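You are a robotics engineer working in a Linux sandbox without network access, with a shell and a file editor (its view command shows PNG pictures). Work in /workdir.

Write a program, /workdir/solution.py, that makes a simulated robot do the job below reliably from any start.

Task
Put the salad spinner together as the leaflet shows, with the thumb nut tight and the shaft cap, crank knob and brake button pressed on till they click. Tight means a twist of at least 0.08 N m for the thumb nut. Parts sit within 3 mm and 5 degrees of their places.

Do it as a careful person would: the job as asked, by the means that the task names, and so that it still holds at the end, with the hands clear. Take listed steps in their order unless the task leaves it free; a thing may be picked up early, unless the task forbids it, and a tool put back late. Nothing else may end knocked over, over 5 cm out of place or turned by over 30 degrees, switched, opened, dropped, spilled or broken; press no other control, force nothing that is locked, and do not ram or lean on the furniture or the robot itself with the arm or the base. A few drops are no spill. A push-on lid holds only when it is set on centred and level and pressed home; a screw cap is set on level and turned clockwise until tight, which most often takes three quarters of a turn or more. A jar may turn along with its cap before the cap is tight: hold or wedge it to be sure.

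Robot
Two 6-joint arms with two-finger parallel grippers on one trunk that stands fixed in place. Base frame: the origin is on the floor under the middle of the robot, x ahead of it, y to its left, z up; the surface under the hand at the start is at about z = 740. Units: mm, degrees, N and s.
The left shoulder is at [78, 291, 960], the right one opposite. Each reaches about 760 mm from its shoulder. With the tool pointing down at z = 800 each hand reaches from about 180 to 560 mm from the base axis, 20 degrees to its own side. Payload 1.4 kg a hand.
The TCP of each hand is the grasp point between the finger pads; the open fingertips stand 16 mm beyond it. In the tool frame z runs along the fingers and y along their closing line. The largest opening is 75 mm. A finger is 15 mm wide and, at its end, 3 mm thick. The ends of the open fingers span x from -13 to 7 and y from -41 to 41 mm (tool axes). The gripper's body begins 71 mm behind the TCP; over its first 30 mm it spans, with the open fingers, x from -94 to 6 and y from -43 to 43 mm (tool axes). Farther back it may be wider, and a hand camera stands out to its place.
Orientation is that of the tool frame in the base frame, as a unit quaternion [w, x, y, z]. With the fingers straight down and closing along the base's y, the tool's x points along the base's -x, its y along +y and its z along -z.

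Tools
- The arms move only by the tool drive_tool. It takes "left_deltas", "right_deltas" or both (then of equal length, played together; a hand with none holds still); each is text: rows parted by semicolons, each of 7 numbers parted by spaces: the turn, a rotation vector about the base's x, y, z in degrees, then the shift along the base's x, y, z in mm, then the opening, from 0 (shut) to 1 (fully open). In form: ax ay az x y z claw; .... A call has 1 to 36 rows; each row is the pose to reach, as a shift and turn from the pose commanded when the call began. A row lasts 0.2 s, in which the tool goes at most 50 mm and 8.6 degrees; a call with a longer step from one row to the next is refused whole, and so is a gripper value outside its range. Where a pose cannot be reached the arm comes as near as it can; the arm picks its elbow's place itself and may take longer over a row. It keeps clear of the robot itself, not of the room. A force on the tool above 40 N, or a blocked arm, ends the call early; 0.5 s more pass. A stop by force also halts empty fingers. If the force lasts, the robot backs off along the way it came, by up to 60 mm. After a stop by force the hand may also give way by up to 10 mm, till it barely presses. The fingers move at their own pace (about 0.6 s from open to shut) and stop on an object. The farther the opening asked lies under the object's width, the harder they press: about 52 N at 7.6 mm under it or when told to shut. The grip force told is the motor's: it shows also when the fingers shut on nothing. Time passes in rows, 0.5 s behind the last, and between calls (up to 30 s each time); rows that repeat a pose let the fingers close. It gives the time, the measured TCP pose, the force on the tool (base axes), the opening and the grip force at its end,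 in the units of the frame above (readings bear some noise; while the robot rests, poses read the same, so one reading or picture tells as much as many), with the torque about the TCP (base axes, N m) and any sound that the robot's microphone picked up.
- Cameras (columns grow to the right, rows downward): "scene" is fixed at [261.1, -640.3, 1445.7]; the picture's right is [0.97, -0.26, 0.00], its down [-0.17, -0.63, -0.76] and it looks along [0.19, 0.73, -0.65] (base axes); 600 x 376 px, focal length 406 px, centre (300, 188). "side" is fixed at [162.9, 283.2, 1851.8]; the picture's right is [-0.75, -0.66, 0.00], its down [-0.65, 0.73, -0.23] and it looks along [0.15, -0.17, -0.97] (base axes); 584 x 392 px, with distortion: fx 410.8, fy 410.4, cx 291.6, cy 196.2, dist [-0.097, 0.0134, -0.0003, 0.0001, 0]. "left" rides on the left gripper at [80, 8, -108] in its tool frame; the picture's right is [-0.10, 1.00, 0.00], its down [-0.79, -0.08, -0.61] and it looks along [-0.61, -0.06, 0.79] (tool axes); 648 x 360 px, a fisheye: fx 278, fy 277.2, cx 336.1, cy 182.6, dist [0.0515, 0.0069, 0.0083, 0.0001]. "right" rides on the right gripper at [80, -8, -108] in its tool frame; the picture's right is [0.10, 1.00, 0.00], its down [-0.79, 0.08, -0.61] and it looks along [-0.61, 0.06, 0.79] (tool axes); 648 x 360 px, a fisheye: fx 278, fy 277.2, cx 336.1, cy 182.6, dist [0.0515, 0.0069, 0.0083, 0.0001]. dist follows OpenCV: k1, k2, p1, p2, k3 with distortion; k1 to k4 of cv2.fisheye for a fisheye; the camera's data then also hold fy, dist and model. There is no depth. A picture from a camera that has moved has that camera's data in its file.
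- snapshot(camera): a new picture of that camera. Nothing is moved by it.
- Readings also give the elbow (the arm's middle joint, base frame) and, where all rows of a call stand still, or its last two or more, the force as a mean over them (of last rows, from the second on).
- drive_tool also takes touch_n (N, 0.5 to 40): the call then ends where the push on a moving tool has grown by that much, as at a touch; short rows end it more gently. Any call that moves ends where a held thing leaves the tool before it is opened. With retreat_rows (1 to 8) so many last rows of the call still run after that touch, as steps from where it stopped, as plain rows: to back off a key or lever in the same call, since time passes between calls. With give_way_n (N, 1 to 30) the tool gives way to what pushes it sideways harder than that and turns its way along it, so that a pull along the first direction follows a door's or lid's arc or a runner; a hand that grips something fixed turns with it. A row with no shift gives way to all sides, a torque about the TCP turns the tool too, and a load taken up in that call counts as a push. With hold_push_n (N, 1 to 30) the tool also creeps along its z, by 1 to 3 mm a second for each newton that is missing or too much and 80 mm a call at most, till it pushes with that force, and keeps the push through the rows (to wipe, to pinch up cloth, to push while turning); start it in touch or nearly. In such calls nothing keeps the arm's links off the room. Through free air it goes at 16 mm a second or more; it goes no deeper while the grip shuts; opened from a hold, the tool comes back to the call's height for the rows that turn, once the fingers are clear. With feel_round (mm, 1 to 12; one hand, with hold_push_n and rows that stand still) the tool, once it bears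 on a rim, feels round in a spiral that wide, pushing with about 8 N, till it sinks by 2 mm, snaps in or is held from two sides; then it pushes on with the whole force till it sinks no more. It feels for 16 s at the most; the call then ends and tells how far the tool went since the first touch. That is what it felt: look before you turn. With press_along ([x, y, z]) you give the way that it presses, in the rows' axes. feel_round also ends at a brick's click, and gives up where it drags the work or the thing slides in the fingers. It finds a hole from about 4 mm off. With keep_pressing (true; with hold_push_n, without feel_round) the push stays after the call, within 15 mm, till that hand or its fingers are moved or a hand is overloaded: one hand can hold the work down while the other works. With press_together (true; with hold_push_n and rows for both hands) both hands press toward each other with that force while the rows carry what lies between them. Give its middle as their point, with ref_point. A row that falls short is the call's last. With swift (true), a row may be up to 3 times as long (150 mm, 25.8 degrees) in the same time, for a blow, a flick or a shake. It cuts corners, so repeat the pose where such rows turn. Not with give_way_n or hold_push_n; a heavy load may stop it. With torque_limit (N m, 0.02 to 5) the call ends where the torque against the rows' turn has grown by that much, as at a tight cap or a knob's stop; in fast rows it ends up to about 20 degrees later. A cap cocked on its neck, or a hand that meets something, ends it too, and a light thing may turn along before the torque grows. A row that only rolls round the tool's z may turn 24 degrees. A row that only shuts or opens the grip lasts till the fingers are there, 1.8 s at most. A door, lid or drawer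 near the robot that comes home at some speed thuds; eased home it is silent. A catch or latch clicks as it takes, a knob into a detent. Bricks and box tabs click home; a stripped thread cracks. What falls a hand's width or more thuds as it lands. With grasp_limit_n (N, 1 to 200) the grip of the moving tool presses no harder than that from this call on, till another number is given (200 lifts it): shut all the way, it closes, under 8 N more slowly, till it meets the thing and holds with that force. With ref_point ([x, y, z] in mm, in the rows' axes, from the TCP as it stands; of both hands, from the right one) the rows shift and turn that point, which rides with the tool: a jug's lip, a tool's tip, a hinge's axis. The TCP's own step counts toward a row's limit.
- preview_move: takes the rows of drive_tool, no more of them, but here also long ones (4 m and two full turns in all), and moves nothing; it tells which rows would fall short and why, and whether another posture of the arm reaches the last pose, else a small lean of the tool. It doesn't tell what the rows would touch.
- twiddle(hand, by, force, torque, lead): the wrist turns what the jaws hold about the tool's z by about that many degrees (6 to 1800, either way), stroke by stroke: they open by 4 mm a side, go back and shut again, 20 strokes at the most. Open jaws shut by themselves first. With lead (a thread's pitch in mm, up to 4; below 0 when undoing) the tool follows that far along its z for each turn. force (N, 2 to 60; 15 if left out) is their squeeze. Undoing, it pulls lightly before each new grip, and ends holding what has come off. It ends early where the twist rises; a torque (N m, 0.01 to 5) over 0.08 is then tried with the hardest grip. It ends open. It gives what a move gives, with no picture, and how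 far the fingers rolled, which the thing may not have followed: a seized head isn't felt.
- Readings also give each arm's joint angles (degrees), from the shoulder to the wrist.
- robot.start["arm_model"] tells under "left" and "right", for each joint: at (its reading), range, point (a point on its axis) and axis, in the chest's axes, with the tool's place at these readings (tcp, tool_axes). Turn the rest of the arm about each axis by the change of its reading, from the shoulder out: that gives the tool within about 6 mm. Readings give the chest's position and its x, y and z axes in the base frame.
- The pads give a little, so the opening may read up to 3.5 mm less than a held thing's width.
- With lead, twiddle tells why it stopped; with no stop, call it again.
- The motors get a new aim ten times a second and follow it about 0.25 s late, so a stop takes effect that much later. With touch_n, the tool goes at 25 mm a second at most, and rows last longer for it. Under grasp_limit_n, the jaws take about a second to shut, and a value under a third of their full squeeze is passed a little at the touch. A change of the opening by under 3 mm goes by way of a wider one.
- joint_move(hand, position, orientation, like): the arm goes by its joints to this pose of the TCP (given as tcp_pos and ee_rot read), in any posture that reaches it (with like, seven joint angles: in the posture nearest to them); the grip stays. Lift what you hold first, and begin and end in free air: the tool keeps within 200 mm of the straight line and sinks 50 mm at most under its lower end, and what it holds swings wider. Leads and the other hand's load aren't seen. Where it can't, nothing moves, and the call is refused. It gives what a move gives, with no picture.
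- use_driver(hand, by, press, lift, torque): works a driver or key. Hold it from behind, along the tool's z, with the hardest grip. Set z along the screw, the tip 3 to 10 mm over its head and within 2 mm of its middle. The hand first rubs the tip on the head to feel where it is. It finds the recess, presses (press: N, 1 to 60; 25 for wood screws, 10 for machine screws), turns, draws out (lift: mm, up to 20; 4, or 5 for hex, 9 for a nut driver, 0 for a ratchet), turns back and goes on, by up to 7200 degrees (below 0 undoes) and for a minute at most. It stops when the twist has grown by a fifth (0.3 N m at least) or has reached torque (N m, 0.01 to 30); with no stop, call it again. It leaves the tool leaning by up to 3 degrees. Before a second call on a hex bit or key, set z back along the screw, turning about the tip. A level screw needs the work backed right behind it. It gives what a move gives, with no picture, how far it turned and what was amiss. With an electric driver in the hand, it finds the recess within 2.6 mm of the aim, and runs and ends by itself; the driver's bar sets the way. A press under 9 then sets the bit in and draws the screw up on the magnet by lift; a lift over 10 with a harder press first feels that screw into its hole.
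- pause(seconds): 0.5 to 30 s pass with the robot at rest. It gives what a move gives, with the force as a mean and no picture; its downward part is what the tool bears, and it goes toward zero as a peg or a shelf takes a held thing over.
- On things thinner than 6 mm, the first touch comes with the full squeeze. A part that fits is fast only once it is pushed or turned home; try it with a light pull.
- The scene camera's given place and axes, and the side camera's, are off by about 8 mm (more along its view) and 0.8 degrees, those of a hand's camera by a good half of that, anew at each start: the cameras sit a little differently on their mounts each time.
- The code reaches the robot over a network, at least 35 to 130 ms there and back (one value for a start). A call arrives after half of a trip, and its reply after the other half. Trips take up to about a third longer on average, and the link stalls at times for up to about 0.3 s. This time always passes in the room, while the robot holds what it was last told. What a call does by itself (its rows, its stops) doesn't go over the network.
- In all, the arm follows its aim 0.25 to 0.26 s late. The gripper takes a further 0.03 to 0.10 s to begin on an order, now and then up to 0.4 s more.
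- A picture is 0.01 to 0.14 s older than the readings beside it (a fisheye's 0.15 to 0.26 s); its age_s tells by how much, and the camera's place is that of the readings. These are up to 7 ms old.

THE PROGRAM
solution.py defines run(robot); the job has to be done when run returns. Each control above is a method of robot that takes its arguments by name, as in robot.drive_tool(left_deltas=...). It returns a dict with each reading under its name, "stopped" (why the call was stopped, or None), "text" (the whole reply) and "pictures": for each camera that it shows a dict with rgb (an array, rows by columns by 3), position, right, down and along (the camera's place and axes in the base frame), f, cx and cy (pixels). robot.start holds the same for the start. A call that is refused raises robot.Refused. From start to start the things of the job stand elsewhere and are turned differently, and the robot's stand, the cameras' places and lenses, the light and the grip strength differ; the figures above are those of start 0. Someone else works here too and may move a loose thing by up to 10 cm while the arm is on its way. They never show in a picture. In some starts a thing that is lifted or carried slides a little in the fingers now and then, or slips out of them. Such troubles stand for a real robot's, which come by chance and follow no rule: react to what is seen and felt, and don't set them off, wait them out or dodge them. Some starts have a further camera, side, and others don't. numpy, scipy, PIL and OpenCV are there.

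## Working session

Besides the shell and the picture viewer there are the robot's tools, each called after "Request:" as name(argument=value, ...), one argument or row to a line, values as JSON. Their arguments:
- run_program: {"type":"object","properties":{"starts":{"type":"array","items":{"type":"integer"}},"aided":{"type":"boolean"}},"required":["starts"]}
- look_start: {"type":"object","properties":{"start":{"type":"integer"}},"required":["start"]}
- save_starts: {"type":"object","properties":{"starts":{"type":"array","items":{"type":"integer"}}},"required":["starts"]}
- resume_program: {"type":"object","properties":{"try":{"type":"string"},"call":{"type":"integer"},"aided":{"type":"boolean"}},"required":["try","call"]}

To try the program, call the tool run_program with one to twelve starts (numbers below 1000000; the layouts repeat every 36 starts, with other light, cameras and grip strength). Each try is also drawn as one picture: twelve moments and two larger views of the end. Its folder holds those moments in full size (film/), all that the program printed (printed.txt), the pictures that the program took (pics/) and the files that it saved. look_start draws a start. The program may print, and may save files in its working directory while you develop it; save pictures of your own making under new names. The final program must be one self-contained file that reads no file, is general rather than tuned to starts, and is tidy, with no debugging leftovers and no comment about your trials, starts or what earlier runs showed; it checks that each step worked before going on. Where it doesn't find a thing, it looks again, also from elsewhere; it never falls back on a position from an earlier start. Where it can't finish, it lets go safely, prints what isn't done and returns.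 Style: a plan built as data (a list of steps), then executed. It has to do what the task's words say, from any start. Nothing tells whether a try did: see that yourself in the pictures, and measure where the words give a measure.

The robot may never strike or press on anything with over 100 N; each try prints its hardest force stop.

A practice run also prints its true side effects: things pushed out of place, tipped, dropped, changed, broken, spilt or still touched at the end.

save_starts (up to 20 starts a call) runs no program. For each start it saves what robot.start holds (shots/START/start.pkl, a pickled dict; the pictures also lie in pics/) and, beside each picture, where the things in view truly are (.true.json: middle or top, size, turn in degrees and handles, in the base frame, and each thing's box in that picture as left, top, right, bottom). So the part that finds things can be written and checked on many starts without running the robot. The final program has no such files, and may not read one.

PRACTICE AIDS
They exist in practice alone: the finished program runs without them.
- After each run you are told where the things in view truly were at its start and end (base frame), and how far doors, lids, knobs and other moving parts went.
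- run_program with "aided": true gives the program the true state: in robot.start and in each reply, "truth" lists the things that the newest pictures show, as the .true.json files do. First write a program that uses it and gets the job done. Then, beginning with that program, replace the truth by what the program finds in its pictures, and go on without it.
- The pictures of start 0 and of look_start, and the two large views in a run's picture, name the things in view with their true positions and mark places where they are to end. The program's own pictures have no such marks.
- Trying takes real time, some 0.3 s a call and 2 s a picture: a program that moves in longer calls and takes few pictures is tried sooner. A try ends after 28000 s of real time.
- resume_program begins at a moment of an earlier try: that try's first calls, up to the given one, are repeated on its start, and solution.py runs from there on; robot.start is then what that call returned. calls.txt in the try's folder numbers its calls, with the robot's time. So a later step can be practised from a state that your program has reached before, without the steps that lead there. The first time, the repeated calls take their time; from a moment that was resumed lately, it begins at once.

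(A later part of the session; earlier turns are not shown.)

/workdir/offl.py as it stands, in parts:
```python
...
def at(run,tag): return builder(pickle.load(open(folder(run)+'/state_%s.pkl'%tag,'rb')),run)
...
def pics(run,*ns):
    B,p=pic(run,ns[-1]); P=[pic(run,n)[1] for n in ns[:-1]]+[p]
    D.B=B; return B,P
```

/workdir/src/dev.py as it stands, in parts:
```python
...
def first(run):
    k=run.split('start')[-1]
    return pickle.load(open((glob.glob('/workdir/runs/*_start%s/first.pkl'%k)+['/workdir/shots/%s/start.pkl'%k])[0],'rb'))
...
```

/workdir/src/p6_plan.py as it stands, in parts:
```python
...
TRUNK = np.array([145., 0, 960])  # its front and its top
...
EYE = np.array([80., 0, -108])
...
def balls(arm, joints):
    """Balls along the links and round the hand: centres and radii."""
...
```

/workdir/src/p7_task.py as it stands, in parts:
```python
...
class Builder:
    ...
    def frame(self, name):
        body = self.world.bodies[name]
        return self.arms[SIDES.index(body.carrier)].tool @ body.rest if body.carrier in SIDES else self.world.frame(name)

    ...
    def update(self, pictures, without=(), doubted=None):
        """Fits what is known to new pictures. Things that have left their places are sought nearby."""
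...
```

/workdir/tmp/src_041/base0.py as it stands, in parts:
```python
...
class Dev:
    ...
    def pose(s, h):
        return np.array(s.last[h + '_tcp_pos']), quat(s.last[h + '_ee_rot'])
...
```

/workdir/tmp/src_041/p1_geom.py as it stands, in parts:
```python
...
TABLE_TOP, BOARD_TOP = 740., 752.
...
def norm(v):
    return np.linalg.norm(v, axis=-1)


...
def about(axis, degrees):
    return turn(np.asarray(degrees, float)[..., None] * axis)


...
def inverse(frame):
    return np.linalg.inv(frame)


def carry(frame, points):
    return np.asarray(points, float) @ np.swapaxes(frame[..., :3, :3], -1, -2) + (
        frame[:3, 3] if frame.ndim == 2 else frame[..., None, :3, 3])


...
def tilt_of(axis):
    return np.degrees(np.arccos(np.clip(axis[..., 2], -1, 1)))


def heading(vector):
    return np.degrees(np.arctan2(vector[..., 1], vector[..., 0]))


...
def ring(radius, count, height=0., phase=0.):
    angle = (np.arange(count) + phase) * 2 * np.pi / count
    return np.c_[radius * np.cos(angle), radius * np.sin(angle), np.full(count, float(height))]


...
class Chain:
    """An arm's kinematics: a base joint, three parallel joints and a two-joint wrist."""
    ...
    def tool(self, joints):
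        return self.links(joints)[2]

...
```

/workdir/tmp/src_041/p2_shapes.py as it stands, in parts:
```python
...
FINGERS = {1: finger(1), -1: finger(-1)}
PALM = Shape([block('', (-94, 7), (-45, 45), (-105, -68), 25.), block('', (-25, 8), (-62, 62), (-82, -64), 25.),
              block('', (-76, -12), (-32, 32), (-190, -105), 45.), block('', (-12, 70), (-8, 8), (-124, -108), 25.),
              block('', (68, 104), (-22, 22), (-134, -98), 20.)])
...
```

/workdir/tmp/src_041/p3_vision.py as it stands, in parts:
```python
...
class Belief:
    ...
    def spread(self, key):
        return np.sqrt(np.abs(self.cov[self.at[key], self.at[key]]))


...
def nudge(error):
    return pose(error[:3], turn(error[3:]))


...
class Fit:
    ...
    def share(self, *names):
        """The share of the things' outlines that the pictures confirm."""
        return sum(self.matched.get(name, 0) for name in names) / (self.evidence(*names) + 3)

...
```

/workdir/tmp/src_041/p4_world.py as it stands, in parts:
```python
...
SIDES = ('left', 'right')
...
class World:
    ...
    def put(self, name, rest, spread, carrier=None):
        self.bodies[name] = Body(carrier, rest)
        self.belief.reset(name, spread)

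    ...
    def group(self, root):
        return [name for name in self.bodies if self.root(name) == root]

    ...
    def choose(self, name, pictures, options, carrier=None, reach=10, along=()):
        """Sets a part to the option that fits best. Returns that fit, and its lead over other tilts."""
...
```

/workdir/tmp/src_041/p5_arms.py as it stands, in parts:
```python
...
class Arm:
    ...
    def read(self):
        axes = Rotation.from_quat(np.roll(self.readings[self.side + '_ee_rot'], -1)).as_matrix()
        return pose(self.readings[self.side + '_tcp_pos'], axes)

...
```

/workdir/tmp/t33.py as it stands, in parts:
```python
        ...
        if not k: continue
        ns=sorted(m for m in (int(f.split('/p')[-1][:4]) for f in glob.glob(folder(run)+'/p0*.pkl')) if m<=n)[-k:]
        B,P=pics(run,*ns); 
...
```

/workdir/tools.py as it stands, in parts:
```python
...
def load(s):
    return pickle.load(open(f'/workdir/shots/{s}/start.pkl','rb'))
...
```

```bash
cd /workdir; sed -n '/^class Sight/,$p' src/p3*.py; sed -n '/^class Chain/,$p' src/p1*.py | head -70; grep -n "PALM" src/p2*.py
```

```text
class Sight:
    """All known things as one picture's camera should see them, given a belief."""

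    def __init__(self, picture, bodies, belief, rough=False):
        self.picture, self.bodies, self.belief = picture, bodies, belief
        self.frames = {side: stance.frame(belief) for side, stance in picture.stances.items()}
        self.frames[None] = np.eye(4), np.zeros((6, len(belief.mean)))
        tool, slopes = self.frames[picture.side]
        self.camera = tool @ picture.mount @ nudge(belief[picture.side, 'mount'])
        self.camera_slopes = slopes.copy()
        self.camera_slopes[:, belief.at[picture.side, 'mount']] = motions(self.camera)
        self.eye, self.to_camera = self.camera[:3, 3], inverse(self.camera)
        self.shapes = {name: TOOTHLESS[name] if rough and name in TOOTHLESS else SHAPES[name] for name in bodies}
        for side, stance in picture.stances.items():
            tool, slopes = self.frames[side]
            self.shapes[side] = PALM
            for way, shape in FINGERS.items():
                self.shapes[side, way] = shape
                self.frames[side, way] = tool @ pose(Y * way * stance.width / 2), slopes

    def frame(self, name):
        if name not in self.frames:
            body = self.bodies[name]
            carrier, slopes = self.frame(body.carrier)
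            frame, slopes = carrier @ body.rest @ nudge(self.belief[name]), slopes.copy()
            slopes[:, self.belief.at[name]] = motions(frame)
            self.frames[name] = frame, slopes
        return self.frames[name]

    def project(self, points):
        return self.picture.project(carry(self.to_camera, points))

    def cast(self, spots, but=()):
        """Depth and colour of the nearest known thing behind each pixel."""
        rays = self.picture.rays(spots) @ self.camera[:3, :3].T
        depths, colours = np.full(len(rays), np.inf), np.full(len(rays), 'none', 'U8')
        for name, shape in self.shapes.items():
            frame = self.frame(name)[0]
            towards = carry(frame, shape.middle) - self.eye
            near = np.flatnonzero(norm(np.cross(rays, towards)) < shape.extent)
            if len(near) and name not in but:
                depth, colour = shape.hit((self.eye - frame[:3, 3]) @ frame[:3, :3], rays[near] @ frame[:3, :3])
                nearer = depth < depths[near]
                depths[near[nearer]] = depth[nearer]
                colours[near[nearer]] = 'wood' if name == 'board' else colour[nearer]
        return depths, colours

    def outline(self, name):
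        """The visible outline of a thing: points in its own frame, pixels, normals and colours."""
        shape, frame = self.shapes[name], self.frame(name)[0]
        points, tangents, one, other = shape.edges.transpose(1, 0, 2)
        towards = (self.eye - frame[:3, 3]) @ frame[:3, :3] - points
        front, back = (one * towards).sum(1) > 0, (other * towards).sum(1) > 0
        crease = shape.is_crease & front & back
        keep = np.flatnonzero(np.where(shape.is_mark, front, front != back) | crease)
        inner, colours = (shape.is_mark | crease)[keep], np.where(crease, 'crease', shape.colours)[keep]
        outward = np.where(shape.is_mark[:, None], other, one + other)
        spots, along, out = (self.project(carry(frame, points[keep] + .05 * step[keep]))
                             for step in (0 * points, tangents, outward))
        normals = unit((along - spots)[:, ::-1] * [1, -1])
        normals *= np.sign(((out - spots) * normals).sum(1))[:, None]
        clear = norm(towards[keep]) * .975 - 1
        beside, colour = self.cast(spots + 1.5 * normals)
        within = self.cast(spots - 1.5 * normals, but=[name])[0]
        distinct = inner | ((colour != colours) & (colour != ''))
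        seen = self.picture.contains(spots) & (np.minimum(beside, within) > clear) & distinct
        return points[keep][seen], spots[seen], normals[seen], colours[seen]

    def misfit(self, name, points, targets, normals):
        """Each outline point's distance from its edge in pixels, and its slope by the thing's twist."""
        points = carry(self.frame(name)[0], points)
        spots = self.project(points)
        slope = np.stack([((self.project(points + .05 * axis) - spots) * normals).sum(1) / .05
                          for axis in (X, Y, Z)], 1)
        return ((spots - targets) * normals).sum(1), np.c_[slope, np.cross(points, slope)]


@dataclass
class Fit:
    belief: Belief
    expected: dict = field(default_factory=dict)
    matched: dict = field(default_factory=dict)

    def evidence(self, *names):
        return sum(self.expected.get(name, 0) for name in names)

    def share(self, *names):
        """The share of the things' outlines that the pictures confirm."""
        return sum(self.matched.get(name, 0) for name in names) / (self.evidence(*names) + 3)

    def refutes(self, names, large, least=.22):
        """Whether enough of the things should be in view, and is not."""
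        return self.evidence(*names) > (35 if large else 14) and self.share(*names) < least


FAINT = {'any': .5, 'crease': .7, 'pale': .6, 'metal': .3, 'light': .7}


def fit_outlines(pictures, bodies, prior, names, reaches, start=None):
    """Moves the belief until the outlines of the named things lie on the pictures' edges."""
    belief = prior.copy()
    belief.mean = belief.mean if start is None else start.copy()
    for reach in reaches:
        fit, matches, sights = Fit(belief), [], [Sight(p, bodies, belief, reach > 3) for p in pictures]
        for (index, sight), name in product(enumerate(sights), names):
            if isinstance(name, tuple) and name[0] != sight.picture.side:
                continue
            points, spots, normals, colours = sight.outline(name)
            if len(points) >= 4:
                held = name in bodies and bodies[name].carrier in sight.picture.stances
                offsets, worth = sight.picture.edges(spots, normals, colours, reach, held)
                trust = np.array([FAINT.get(colour, 1.) for colour in colours])
                good = ramp(worth, .08, .3)
                matches.append((index, name, points, spots + offsets[:, None] * normals, normals, good * trust))
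                fit.expected[name] = fit.expected.get(name, 0) + trust.sum()
                fit.matched[name] = fit.matched.get(name, 0) + (trust * good) @ np.exp(-(offsets / 1.1) ** 2)
        size = len(belief.mean)
        for again in range(2):
            sights = [Sight(p, bodies, belief) for p in pictures] if again else sights
            curvature, pull = np.zeros((size, size)), np.zeros(size)
            for index, name, points, targets, normals, trust in matches:
                sight = sights[index]
                misses, slopes = sight.misfit(name, points, targets, normals)
                weights = trust / (1 + (misses / (.45 * reach)) ** 2) ** 2
                weights /= (.16 * reach) ** 2 * max(1, len(points) / 40)
                rows = np.c_[slopes, misses, np.ones(len(points))]
                sums = rows.T @ (rows * weights[:, None])
                sums -= np.outer(sums[7], sums[7]) / (sums[7, 7] + 1 / .2 ** 2)
                link = sight.frame(name)[1] - sight.camera_slopes
                curvature += link.T @ sums[:6, :6] @ link
                pull += link.T @ sums[:6, 6]
            belief.cov = np.linalg.solve(np.eye(size) + prior.cov @ curvature, prior.cov)
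            belief.mean = prior.mean + belief.cov @ (curvature @ (belief.mean - prior.mean) - pull)
    belief.cov = (belief.cov + belief.cov.T) / 2
    return fit


class Chain:
    """An arm's kinematics: a base joint, three parallel joints and a two-joint wrist."""
    USED = [0, 1, 3, 4, 5, 6]
    REST = np.array([0., 0, 90, 90, 90, 0])
    IDEAL = np.array([Z, Y, Y, Y, X, Z])

    def __init__(self, model, chest):
        self.limits = np.array(model['range'], float)[self.USED] + [5, -5]
        at = np.array(model['at'])[self.USED]
        moved, points, axes = np.eye(4), [], []
        for joint, change in zip(self.USED, self.REST - at):
            point, axis = np.add(model['point'][joint], chest), unit(np.array(model['axis'][joint]))
            points.append(carry(moved, point))
            axes.append(moved[:3, :3] @ axis)
            moved = moved @ spun(np.eye(4), point, about(axis, change))
        self.signs = np.sign((np.array(axes) * self.IDEAL).sum(1))
        self.points = np.array(points)
        self.points[:, 1] = self.points[0, 1]
        self.points[4:, 0], self.points[4:, 2] = points[5][0], points[4][2]
        self.home = pose(carry(moved, np.add(model['tcp'], chest)), tool_axes(0, 0))
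        self.base = self.points[0] * [1, 1, 0]

    def links(self, joints):
        """A point on each joint's axis, the axes and the tool's pose."""
        points, axes, moved = [], [], np.eye(4)
        for i, (point, axis) in enumerate(zip(self.points, self.IDEAL * self.signs[:, None])):
            rotation = about(axis, joints[..., i] - self.REST[i])
            moved = moved @ pose(point - rotation @ point, rotation)
            points.append(moved[..., :3, :3] @ point + moved[..., :3, 3])
            axes.append(moved[..., :3, :3] @ axis)
        return np.stack(points, -2), np.stack(axes, -2), moved @ self.home

    def tool(self, joints):
        return self.links(joints)[2]

    def twists(self, joints):
        """The tool's twist for a degree of each joint."""
        points, axes, _ = self.links(joints)
        return np.c_[np.cross(points, axes), axes].T * math.radians(1)

    def joints(self, tool):
        """Joint angles for tool poses; out of reach, the elbow comes out as zero or less."""
        moved = tool @ inverse(self.home)
        centre = moved[..., :3, :3] @ self.points[5] + moved[..., :3, 3] - self.base
        swing = heading(centre)
        wrist = about(Z, -swing) @ moved[..., :3, :3]
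        pitch = np.arctan2(wrist[..., 0, 2], wrist[..., 2, 2])
        flat = (self.points - self.base) @ [1j, 0, 1]
        upper, fore = flat[2] - flat[1], flat[3] - flat[2]
        goal = (1j * norm(centre[..., :2]) + centre[..., 2]
                - (flat[5] - flat[3]) * np.exp(1j * pitch) - flat[1])
        cosine = (abs(goal) ** 2 - abs(upper) ** 2 - abs(fore) ** 2) / (2 * abs(upper * fore))
        elbow = np.arccos(np.clip(cosine, -1, 1)) - np.angle(fore / upper)
        shoulder = np.angle(goal / (upper + fore * np.exp(1j * elbow)))
        angles = np.degrees([np.radians(swing), shoulder, elbow, pitch - shoulder - elbow,
                             np.arcsin(np.clip(-wrist[..., 1, 2], -1, 1)),
                             np.arctan2(wrist[..., 1, 0], wrist[..., 1, 1])])
        result = np.moveaxis(angles, 0, -1) * self.signs + self.REST
        result[..., 2] = np.where(cosine < 1, result[..., 2], -1)
        return result

    def margin(self, joints):
        """Degrees left to the nearest joint limit or to a stretched elbow."""
        room = np.minimum(joints - self.limits[:, 0], self.limits[:, 1] - joints).min(-1)
        return np.minimum(room, joints[..., 2] - 22)

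    def weight_torques(self, joints):
        points, axes, tool = self.links(joints)
        masses = [(1, 1.4, points[..., 1:3, :].mean(-2, keepdims=True)), (3, .5, points[..., 4:5, :]),
                  (2, 1., points[..., 2:4, :].mean(-2, keepdims=True)), (5, .9, carry(tool, [[-30, 0, -95]]))]
185:PALM = Shape([block('', (-94, 7), (-45, 45), (-105, -68), 25.), block('', (-25, 8), (-62, 62), (-82, -64), 25.),
```

```bash
cd /workdir; sed -n 183,190p src/p2*.py; cat > tmp/t43.py <<'E'
exec(open('/workdir/offl.py').read())
np.set_printoptions(precision=0,suppress=True,linewidth=220)
rows=pickle.load(open('/workdir/tmp/trunk.pkl','rb'))
st=first('041_start110'); ch={s:Chain(st['arm_model'][s],st['chest position']) for s in SIDES}
out=[]
for r in rows:
    T=ch[r[2]].tool(r[4]); e=carry(T,EYE); C=carry(T,PALM.corners); k=((C-TRUNK)[:,::2].max(1)).argmin()
    out.append(((e-TRUNK)[::2].max(),r[0],r[1],r[3],e,r[4],round(r[6]),PALM.corners[k]))
seen=set()
for o in sorted(out,key=lambda o:o[0])[:400]:
    k=(o[1],o[2]//12,o[3])
    if k not in seen and len(seen)<26: seen.add(k); print('%.0f'%o[0],*o[1:])
E
python3 tmp/t43.py
```

```text
FINGERS = {1: finger(1), -1: finger(-1)}
PALM = Shape([block('', (-94, 7), (-45, 45), (-105, -68), 25.), block('', (-25, 8), (-62, 62), (-82, -64), 25.),
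              block('', (-76, -12), (-32, 32), (-190, -105), 45.), block('', (-12, 70), (-8, 8), (-124, -108), 25.),
              block('', (68, 104), (-22, 22), (-134, -98), 20.)])

# The room that each thing takes up. The table and the leaflet behind it go with the board.
BULK = {
25 040_start94 489 False [170. 212. 968.] [ 31.  15. 125.  54.  86.   8.] 5 [104. -22. -98.]
25 031_start58 472 False [170. 209. 969.] [ 30.  16. 125.  55.  86.   9.] 7 [104. -22. -98.]
27 041_start110 549 False [172. -17. 874.] [ 54.  38. 102.  37.  97.  54.] 0 [ 104.   22. -134.]
28 029_start61 159 False [173. 186. 882.] [ 33.  15. 135.  26. 104.  24.] -4 [ 104.  -22. -134.]
28 029_start61 143 True [173. 187. 865.] [ 33.  18. 137.  21. 105.  23.] -4 [ 104.  -22. -134.]
28 029_start61 141 False [173. 186. 882.] [ 33.  15. 135.  26. 104.  23.] -3 [ 104.  -22. -134.]
29 041_start110 552 False [174. -17. 875.] [ 54.  38. 101.  37.  96.  54.] 1 [ 104.   22. -134.]
29 029_start61 164 True [174. 185. 865.] [ 33.  19. 136.  22. 105.  23.] -3 [ 104.  -22. -134.]
29 041_start110 553 True [174. -17. 864.] [ 54.  39. 102.  36.  96.  54.] 2 [ 104.  -22. -134.]
29 040_start94 492 False [174. 187. 911.] [ 24.  28. 128.  43.  83.  23.] 3 [104.  22. -98.]
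30 028_start3 71 False [175. 111. 860.] [ 37.  23. 132.  20.  94.  44.] 0 [ 104.   22. -134.]
30 029_start61 168 False [175. 185. 893.] [ 33.  13. 134.  29. 105.  23.] -2 [ 104.  -22. -134.]
31 028_start3 72 False [176. 110. 900.] [ 37.  16. 129.  29.  94.  44.] 1 [ 104.   22. -134.]
33 040_start94 478 False [166. 109. 993.] [ 36.   5. 120.  58.  97.  53.] 19 [104. -22. -98.]
34 031_start58 124 False [179. 440. 917.] [-33.  20. 126.  38.  92. -23.] 6 [104.  22. -98.]
35 041_start116 457 False [180. -85. 897.] [61. 52. 69. 54. 95. 47.] 4 [ 104.  -22. -134.]
35 028_start3 34 True [ 180. -157.  867.] [ 75.  65.  45.  41. 117.  13.] -5 [ 104.  -22. -134.]
35 031_start58 480 False [180. 185. 928.] [ 24.  25. 126.  47.  83.  23.] 9 [104.  22. -98.]
36 039_start85 137 False [181.  99. 938.] [ 35.  26. 122.  38.  66.  40.] 7 [104.  22. -98.]
36 029_start61 220 False [181. 220. 895.] [ 16.  17. 136.  30.  91.  21.] 10 [104.  22. -98.]
37 039_start85 131 False [182. 100. 922.] [ 34.  28. 123.  35.  67.  40.] 7 [104.  22. -98.]
37 041_start139 290 False [ 182. -513.  963.] [-44.  -0. 120.  58.  57. -75.] 12 [104.  22. -98.]
40 040_start84 59 False [185. 553. 974.] [-49.  22. 101.  53.  85. -40.] 14 [104.  22. -98.]
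41 041_start116 197 False [ 167. -118. 1001.] [ 37.   2. 118.  58. 101.  49.] 25 [104.  22. -98.]
41 041_start110 528 False [186. -31. 908.] [55. 40. 89. 47. 96. 47.] 11 [ 104.  -22. -134.]
41 039_start85 573 False [186. -80. 918.] [59. 48. 74. 52. 93. 49.] 11 [ 104.  -22. -134.]
```

```bash
cd /workdir; cat > tmp/t43.py <<'E'
exec(open('/workdir/offl.py').read())
np.set_printoptions(precision=0,suppress=True,linewidth=220)
rows=pickle.load(open('/workdir/tmp/trunk.pkl','rb'))
st=first('041_start110'); ch={s:Chain(st['arm_model'][s],st['chest position']) for s in SIDES}
out=[]
for r in rows:
    T=ch[r[2]].tool(r[4]); C=carry(T,PALM.corners); k=((C-TRUNK)[:,::2].max(1)).argmin()
    if abs(r[9][1])<330 and not r[0].startswith('028'): out.append((r[9][0],r[0],r[1],r[3],r[9],r[4],round(r[6]),PALM.corners[k],C[k]))
seen=set()
for o in sorted(out,key=lambda o:o[0])[:900]:
    k=(o[1],o[2]//12,o[3])
    if k not in seen and len(seen)<34: seen.add(k); print(*o[1:])
E
python3 tmp/t43.py
```

```text
041_start110 557 True [203. -36. 982.] [ 67.  30. 106.  45.  98. -98.] 6 [ -94.  -45. -105.] [151.  -1. 915.]
029_start61 131 True [203. 162. 987.] [  73.   51.   68.   48.   93. -101.] 11 [ -94.   45. -105.] [156. 136. 914.]
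029_start61 151 True [204. 163. 988.] [  73.   51.   68.   50.   93. -101.] 11 [ -94.   45. -105.] [156. 136. 915.]
038_start97 129 True [213. 158. 983.] [  72.   51.   69.   47.   88. -103.] 16 [ -94.   45. -105.] [161. 132. 912.]
040_start94 254 False [ 218.  -23. 1097.] [ 60.   0. 122.   6.  76. -14.] 31 [  8.  62. -64.] [171.  37. 991.]
041_start110 556 False [ 218.  -33. 1047.] [ 65.  24.  98.  57.  97. -71.] 18 [ -94.  -45. -105.] [159. -33. 978.]
041_start110 541 True [220.  -2. 947.] [  62.   29.  116.   33.   91. -107.] 19 [ -94.   45. -105.] [164. -36. 884.]
040_start75 126 True [220.  59. 959.] [ 56.  22. 125.  43. 103. -87.] 15 [ -94.  -45. -105.] [160.  84. 895.]
040_start94 223 False [222.  52. 997.] [ 65.  25. 114.  -3.  83. -90.] 28 [ -94.   45. -105.] [173.  80. 926.]
041_start110 533 True [226. -29. 967.] [  63.   32.  106.   43.   90. -102.] 20 [-94. -45. -68.] [165.   3. 870.]
031_start58 225 False [227. 171. 978.] [ 71.  56.  60.  52.  97. -43.] 32 [ -94.   45. -105.] [177. 209. 911.]
041_start110 169 False [233. 214. 956.] [71. 66. 48. 41. 90. -9.] 31 [  8.  62. -82.] [176. 213. 854.]
041_start112 131 False [235. 189. 959.] [ 70.  63.  53.  51.  82. -91.] 24 [-94.  45. -68.] [169. 188. 860.]
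041_start124 270 False [ 236. -171.  980.] [ 70.  53.  68.  35.  85. -16.] 33 [  8. -62. -82.] [ 178. -164.  879.]
040_start94 518 False [ 237.  -20. 1090.] [ 58.   4. 121.   3.  92.  -1.] 42 [ 104.   22. -134.] [187. -63. 952.]
039_start85 432 False [ 237. -203.  999.] [ 71.  64.  42.  55.  77. -31.] 25 [-25. -62. -64.] [ 170. -211.  899.]
041_start112 133 False [238. 188. 962.] [ 70.  63.  52.  52.  82. -90.] 25 [-94.  45. -68.] [170. 187. 863.]
029_start61 183 False [238. 168. 964.] [  69.   58.   59.   53.   81. -100.] 28 [-94.  45. -68.] [173. 152. 866.]
041_start116 464 False [240. -87. 951.] [  65.   45.   87.   50.   82. -100.] 21 [-94. -45. -68.] [166. -58. 862.]
041_start116 468 False [241. -90. 967.] [  65.   44.   85.   53.   82. -100.] 22 [-94. -45. -68.] [167. -62. 878.]
041_start116 216 False [ 241. -144.  993.] [ 68.  51.  66.  57.  84. -94.] 28 [-94. -45. -68.] [ 173. -129.  896.]
031_start58 504 False [ 241.  -11. 1092.] [ 58.   5. 118.   3.  92.  -0.] 46 [ 104.   22. -134.] [191. -54. 954.]
039_start85 452 False [ 241. -195. 1000.] [ 70.  60.  50.  48.  73. -33.] 27 [-94. -45. -68.] [ 172. -268.  937.]
041_start116 212 False [ 241. -144.  977.] [ 68.  53.  67.  55.  84. -94.] 28 [-94. -45. -68.] [ 173. -128.  880.]
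041_start131 242 False [242. -29. 969.] [ 61.  29. 112.  19.  75. -73.] 24 [-94. -45. -68.] [169. -70. 884.]
040_start83 167 False [243. 193. 936.] [  70.   66.   52.   46.   92. -108.] 55 [ -94.   45. -105.] [200. 168. 860.]
041_start110 532 False [243. -37. 977.] [ 62.  34. 100.  46.  92. -66.] 33 [ -94.  -45. -105.] [178. -48. 914.]
040_start84 209 False [243. 131. 976.] [ 67.  51.  70.  57.  90. -82.] 33 [ -94.   45. -105.] [178. 120. 914.]
040_start83 173 False [243. 192. 957.] [  70.   63.   52.   47.   92. -108.] 56 [ -94.   45. -105.] [201. 168. 879.]
039_start85 38 False [ 244.  -82. 1106.] [ 50.  -6. 123.  22.  87.  -1.] 27 [ 104.   22. -134.] [ 167. -139.  987.]
039_start85 69 False [ 244.  -83. 1114.] [ 50.  -7. 122.  24.  87.  -0.] 34 [ 104.   22. -134.] [ 167. -138.  994.]
041_start124 428 False [248.  49. 996.] [ 53.  14. 127.  14.  85. -15.] 43 [ 104.  -22. -134.] [188. 155. 904.]
031_start58 452 False [251. 155. 983.] [67. 50. 71. 34. 89. -7.] 45 [  8.  62. -82.] [191. 159. 883.]
041_start135 135 False [251. 142. 933.] [  67.   55.   74.   37.   92. -104.] 59 [ -94.   45. -105.] [204. 121. 858.]
```

```bash
cd /workdir; cat > tmp/t44.py <<'E'
exec(open('/workdir/offl.py').read())
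np.set_printoptions(precision=0,suppress=True,linewidth=220)
import re
for f in sorted(glob.glob('/workdir/runs/04[01]_start*/calls.pkl')):
    d=f[:-9]; run=d.split('/')[-2]; log=open(d+'log.txt').read()
    bad={int(m.group(1)) for m in re.finditer(r"\[(\d+) \d+s\]   reply .*meet the other arm",log)}
    B=at(run,'button'); out=[]
    for n,name,kw,r in pickle.load(open(f,'rb')):
        if 'left_tcp_pos' in r and (n in bad or 'hold_push_n' in kw):
            B.arms[0].readings.update(r)
            (c1,r1),(c2,r2)=[balls(a,a.joints) for a in B.arms]
            g=norm(c1[:,None]-c2)-r1[:,None]-r2
            i,j=np.unravel_index(g.argmin(),g.shape)
            out.append((round(g.min()),n,n in bad,int(i),int(j)))
    print(run,sorted(out)[:3],[o for o in out if o[2]])
E
python3 tmp/t44.py
```

```text
040_start128 [(49, 305, False, 8, 10), (51, 195, False, 11, 9), (52, 543, False, 11, 9)] []
040_start136 [(20, 153, False, 7, 10), (46, 152, False, 11, 9), (46, 192, False, 11, 9)] []
040_start73 [(18, 152, False, 14, 8), (46, 303, False, 11, 9), (47, 212, False, 11, 8)] []
040_start75 [(38, 269, False, 10, 14), (50, 199, False, 8, 10), (51, 311, False, 9, 10)] []
040_start78 [(45, 755, False, 8, 10), (46, 774, False, 11, 7), (48, 155, False, 9, 10)] []
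040_start83 [(47, 575, False, 11, 8), (48, 631, False, 11, 9), (49, 542, False, 11, 8)] []
040_start84 [(10, 153, False, 14, 8), (45, 550, False, 8, 10), (46, 564, False, 8, 10)] []
040_start94 [(49, 466, False, 11, 9), (52, 168, False, 11, 9), (54, 531, False, 11, 9)] []
041_start110 [(42, 150, False, 14, 8), (43, 604, False, 8, 10), (50, 329, False, 8, 10)] []
041_start112 [(44, 161, False, 9, 11), (48, 160, False, 11, 12), (48, 530, False, 9, 10)] []
041_start116 [(26, 151, False, 14, 10), (51, 186, False, 11, 9), (53, 273, False, 11, 9)] []
041_start118 [(47, 447, False, 8, 10), (49, 433, False, 8, 10), (49, 458, False, 8, 10)] []
041_start124 [(50, 497, False, 11, 9), (51, 511, False, 11, 9), (52, 460, False, 9, 10)] []
041_start129 [(42, 686, False, 11, 8), (43, 312, False, 11, 8), (49, 725, False, 11, 8)] []
041_start131 [(40, 148, False, 14, 8), (49, 565, False, 8, 10), (49, 578, False, 8, 10)] []
041_start134 [(32, 636, False, 7, 10), (33, 638, True, 7, 10), (33, 639, True, 7, 10)] [(40, 591, True, 7, 10), (40, 592, True, 7, 10), (40, 593, True, 7, 10), (33, 638, True, 7, 10), (33, 639, True, 7, 10), (33, 640, True, 7, 10)]
041_start135 [(10, 158, False, 11, 7), (47, 156, False, 9, 10), (51, 196, False, 11, 9)] []
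041_start139 [(46, 569, False, 11, 9), (47, 186, False, 11, 9), (49, 613, False, 9, 10)] []
041_start141 [(42, 500, False, 11, 8), (50, 287, False, 8, 10), (52, 191, False, 11, 9)] []
041_start248 [(17, 152, False, 7, 10), (42, 196, False, 11, 8), (46, 151, False, 11, 8)] []
```

```bash
cd /workdir; cat > tmp/t45.py <<'E'
exec(open('/workdir/offl.py').read())
import re,os
np.set_printoptions(precision=1,suppress=True,linewidth=220)
def measure(run,ns):
    B,P=pics(run,*ns); W=B.world
    b=W.frame('bowl'); lid=W.frame('lid')
    W.put('bowl',pose(np.r_[b[:2,3],BOARD_TOP],about(Z,heading(b[:3,0]))),[.1,.1,0,0,0,0])
    seat=inverse(W.frame('bowl'))@pose(np.r_[lid[:2,3],BOARD_TOP+87],about(Z,heading(lid[:3,0])))
    fit=W.choose('lid',P,[(seat@pose(Z*l),[4,4,5,2,2,4],0) for l in (0,7)],'bowl',reach=10,along=['board']+[(s,w) for s in SIDES for w in FINGERS])[0]
    T=W.frame('lid')@nudge(fit.belief['lid'])
    return 'z %.1f tilt %.1f rim %.1f xy %s share %.2f sd %s'%(T[2,3]-839,tilt_of(T[:3,2]),carry(T,ring(90,12))[:,2].max()-839,T[:2,3]-lid[:2,3],fit.share('lid'),fit.belief.spread('lid'))
for d in sorted(glob.glob('/workdir/runs/039_start92')+glob.glob('/workdir/runs/04[01]_start*')):
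    run=d.split('/')[-1]; ns=sorted(int(os.path.basename(f)[1:5]) for f in glob.glob(d+'/p0*.pkl'))
    try: print(run,ns[-2:],measure(run,ns[-2:]))
    except Exception as e: print(run,repr(e))
print(measure('041_start134',[534,540]),'\n',measure('041_start134',[546,548]))
E
time python3 tmp/t45.py; cat dryall.sh
```

```text
039_start92 [958, 960] z 4.4 tilt 4.4 rim 11.2 xy [ 1.4 -4.3] share 0.77 sd [1.7 1.7 0.4 0.1 0.1 0.2]
040_start128 [548, 549] z -0.1 tilt 1.2 rim 1.8 xy [-1.4 -0.5] share 0.67 sd [1.6 1.6 0.2 0.1 0.1 0.2]
040_start136 [785, 786] z -0.1 tilt 0.3 rim 0.3 xy [0.1 0.3] share 0.79 sd [1.7 1.6 0.3 0.1 0.1 0.2]
040_start73 [602, 603] z -0.1 tilt 0.4 rim 0.5 xy [0.3 0.3] share 0.73 sd [1.7 1.6 0.3 0.1 0.1 0.2]
040_start75 [581, 582] z 0.4 tilt 0.3 rim 0.8 xy [0.6 0.2] share 0.77 sd [1.1 1.5 0.1 0.1 0.1 0.2]
040_start78 [779, 780] z 1.1 tilt 0.1 rim 1.2 xy [-0.9 -0.7] share 0.80 sd [1.7 1.6 0.2 0.1 0.1 0.2]
040_start83 [683, 684] z 0.4 tilt 0.4 rim 1.0 xy [-0.2 -0.7] share 0.72 sd [1.7 1.7 0.2 0.1 0.1 0.2]
040_start84 [676, 677] z 1.1 tilt 0.4 rim 1.8 xy [-0.1 -0.4] share 0.71 sd [1.6 1.6 0.3 0.1 0.1 0.2]
040_start94 [536, 537] z 0.0 tilt 1.4 rim 2.2 xy [-1.1 -1.2] share 0.67 sd [1.7 1.6 0.2 0.1 0.1 0.2]
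041_start110 [609, 610] z 0.7 tilt 0.1 rim 0.8 xy [ 0.1 -0.2] share 0.83 sd [1.6 1.6 0.1 0.1 0.1 0.2]
041_start112 [570, 571] z 0.1 tilt 0.2 rim 0.4 xy [0. 0.] share 0.81 sd [1.7 1.6 0.1 0.1 0.1 0.2]
041_start116 [493, 494] z -0.1 tilt 1.0 rim 1.5 xy [-2.  -0.4] share 0.75 sd [1.7 1.7 0.2 0.1 0.1 0.2]
041_start118 [503, 504] z -0.0 tilt 0.9 rim 1.3 xy [-0.6 -1.4] share 0.86 sd [1.7 1.8 0.3 0.1 0.1 0.2]
041_start124 [518, 519] z -0.0 tilt 1.0 rim 1.6 xy [-1.1 -0.4] share 0.70 sd [1.7 1.7 0.2 0.1 0.1 0.2]
041_start129 [730, 731] z 0.2 tilt 0.3 rim 0.8 xy [0.5 0.5] share 0.46 sd [1.7 1.7 0.3 0.1 0.1 0.2]
041_start131 [627, 628] z 0.2 tilt 0.1 rim 0.4 xy [0.1 0.1] share 0.79 sd [1.7 1.7 0.2 0.1 0.1 0.2]
041_start134 [667, 668] z 5.3 tilt 2.1 rim 8.5 xy [-2.4 -3.3] share 0.74 sd [1.7 1.8 0.2 0.1 0.1 0.2]
041_start135 [522, 523] z -0.1 tilt 1.0 rim 1.5 xy [-2.  -0.2] share 0.79 sd [1.7 1.8 0.2 0.1 0.1 0.2]
041_start139 [618, 619] z 0.9 tilt 0.2 rim 1.2 xy [0.2 1.1] share 0.80 sd [1.6 1.5 0.1 0.1 0.1 0.2]
041_start141 [546, 547] z 0.2 tilt 0.9 rim 1.6 xy [-1.5  0. ] share 0.76 sd [1.7 1.6 0.2 0.1 0.1 0.2]
041_start248 [815, 816] z 0.9 tilt 0.1 rim 1.0 xy [-0.2 -0.4] share 0.75 sd [1.6 1.6 0.1 0.1 0.1 0.2]
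z 5.8 tilt 2.1 rim 9.0 xy [-5.5 11.7] share 0.51 sd [1.8 1.8 0.3 0.1 0.1 0.3] 
 z 6.8 tilt 3.1 rim 11.5 xy [-1.4  0.8] share 0.68 sd [1.7 1.9 0.5 0.1 0.1 0.2]
cd /workdir; python3 dry.py 32 6 26 21 28 $(seq 0 5) $(seq 7 14) > tmp/dry1.txt 2>&1 & python3 dry.py $(seq 15 20) 22 23 24 25 27 29 30 31 33 34 35 > tmp/dry2.txt 2>&1; wait; cat tmp/dry1.txt tmp/dry2.txt | grep -E "FAIL|LOOP|NONE|>|\*|rror"
real	0m14.782s
user	0m28.745s
sys	0m0.186s
```

```bash
cd /workdir; cat ed.py; cat dry.py; cp tmp/dry1.txt tmp/dry1_old.txt; cp tmp/dry2.txt tmp/dry2_old.txt; head -c 1500 tmp/dry1.txt
```

```text
def sub(f,a,b):
    f='/workdir/src/'+f; import glob; f=glob.glob(f+'*')[0]
    s=open(f).read(); assert s.count(a)==1,(f,s.count(a),a); open(f,'w').write(s.replace(a,b))
def span(f,a,b,new):
    f='/workdir/src/'+f; import glob; f=glob.glob(f+'*')[0]
    s=open(f).read(); assert s.count(a)==1,(f,s.count(a),a); i=s.index(a); j=s.index(b,i+len(a)) if b else len(s); open(f,'w').write(s[:i]+new+s[j:])
exec(open('/workdir/offl.py').read())
import json
def setup(k):
    r=Fake(); r.start=pickle.load(open('/workdir/shots/%d/start.pkl'%k,'rb')); B=Builder(r); W=B.world; T={}
    for f in glob.glob('/workdir/shots/%d/pics/*.true.json'%k):
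        d=json.load(open(f))
        for t in (d if isinstance(d,list) else d['things']): T[t['name']]=t
    if 'spinner bowl' not in T: T['spinner bowl']=dict(centre=np.array(T['spinner basket']['centre'])-[15,205,0],yaw=0)
    T['spinner board']=dict(centre=np.array(T['spinner bowl']['centre'])-[45,0,0],yaw=0)
    for n,full in FULL.items():
        if full not in T: print('missing',n); continue
        t=T[full]; c=np.array(t['centre'],float)
        if n=='board': W.put(n,pose([c[0],c[1],752]),[1]*6); continue
        ax=about(Z,180)@about(Y,t.get('tilt',0))@about(Z,t['yaw']-180); c=c if n!='bowl' else np.r_[c[:2],752+47.7]
        W.put(n,pose(c-ax[:,2]*SHAPES[n].height/2,ax),[1]*6)
    for s in SIDES: W.belief.mean[W.belief.at[s,'sag']]=0
    return B,W
def dry(k):
    B,W=setup(k); out=['%2d bowl %s'%(k,W.frame('bowl')[:2,3].round())]
    for step in PLAN:
        txt=step.part+':'
        for i in range(4):
            try: m,last=B.choose_move(step)
            except Trouble as t: txt+='FAIL'; break
            T=m.goal@m.grasp
            txt+='%s%s%.0f'%(m.arm.side[0].upper() if last else m.arm.side[0],'*%d*'%m.site.cost if m.site.cost else '',m.cost)+('/%.0f'%tilt_of(-T[:3,2]) if last else '>')
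            if last: break
            W.put(step.part,pose(np.r_[m.goal[:2,3],752],between(m.goal[:3,2],Z)@m.goal[:3,:3]) if tilt_of(m.goal[:3,2])<45 else m.goal,[1]*6)
        else: txt+='LOOP'
        W.put(step.part,inverse(W.frame(step.host))@m.goal if last else pose(step.seat),[1]*6,step.host)
        if step.part=='lid': txt+='(st%.0f)'%min(norm((carry(W.frame('lid'),[*STUD,0])-a.chain.base)[:2]) for a in B.arms)
        if step.part=='nut':
            c,sw,a=min(((*Room(arm,without=['nut']).strokes(B.seat(step),TURNING),arm) for arm in B.arms),key=lambda o:o[0])
            txt+='(%s)'%('NONE' if sw is None else '%d/%.0f'%((len(sw)-1)*STROKE_STEP,tilt_of(-sw[0,:3,2])))
        out.append(txt)
    print(' '.join(out),flush=True)
if __name__=='__main__':
    for k in sys.argv[1:]: dry(int(k))
32 bowl [642.  62.] basket:L3/37 disc:L5/42 lid:R*4*33/51(st662) gear:L7/42 cap:L4/42 wheel:L7/51 nut:r*14*30>L6/51(60/51) knob:R10/51 button:R15/37
 6 bowl [642.  12.] basket:L4/42 disc:L6/47 lid:R21/51(st657) gear:L8/47 cap:L5/47 wheel:R11/47 nut:R6/47(60/51) knob:R4/42 button:R4/37
26 bowl [642. 112.] basket:L2/37 disc:L3/37 lid:r22>L11/47(st597) gear:L6/37 cap:L5/37 wheel:R14/51 nut:R13/51(105/51) knob:L*6*12/47 button:L5/31
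21 bowl [592. 112.] basket:L1/24 disc:L3/31 lid:r18>L10/47(st540) gear:L5/31 cap:L2/31 wheel:L5/24 nut:R4/42(135/51) knob:R7/47 button:L2/16
28 bowl [592.  12.] basket:L2/37 disc:L5/37 lid:R15/47(st600) gear:L6/37 cap:L4/37 wheel:R5/37 nut:l10>R3/37(105/51) knob:R2/31 button:l90>l9>L3/31
 0 bowl [492. 162.] basket:L0/8 disc:L2/8 lid:R7/42(st497) gear:L5/0 cap:L1/8 wheel:L3/16 nut:L1/16(150/31) knob:L1/24 button:L3/24
 1 bowl [542. 112.] basket:L0/16 disc:L2/16 lid:R*14*23/42(st471) gear:L4/16 cap:L3/37 wheel:L4/8 nut:L3/37(180/16) knob:L1/24 button:r6>L2/24
 2 bowl [492.  12.] basket:L0/16 disc:L2/16 lid:R5/31(st512) gear:L4/24 cap:R3/24 wheel:L4/31 nut:r84>r10>R2/24(135/31) knob:R1/16 button:L7/8
 3 bowl [492.  12.] basket:L0/16 disc:L2/16 lid:R5/31(st512) gear:r26>R4/24 cap:L3/16 wheel:R12/20 nut:R2/24(135/31) knob:L2/31 button:L2/8
 4 bowl [492.  12.] basket:L0/16 disc:L2/16 lid:R7/31(st512) gear:R14/51 cap:L2/24 wheel:L3/24 nut:L2/31(135/31) knob:L1/24 button:L2/16
 5 bowl [442. 162.] basket:L0/8 disc:L2/8 lid:L3/31(st418) gear:L6/10 cap:L2/0 whee
```

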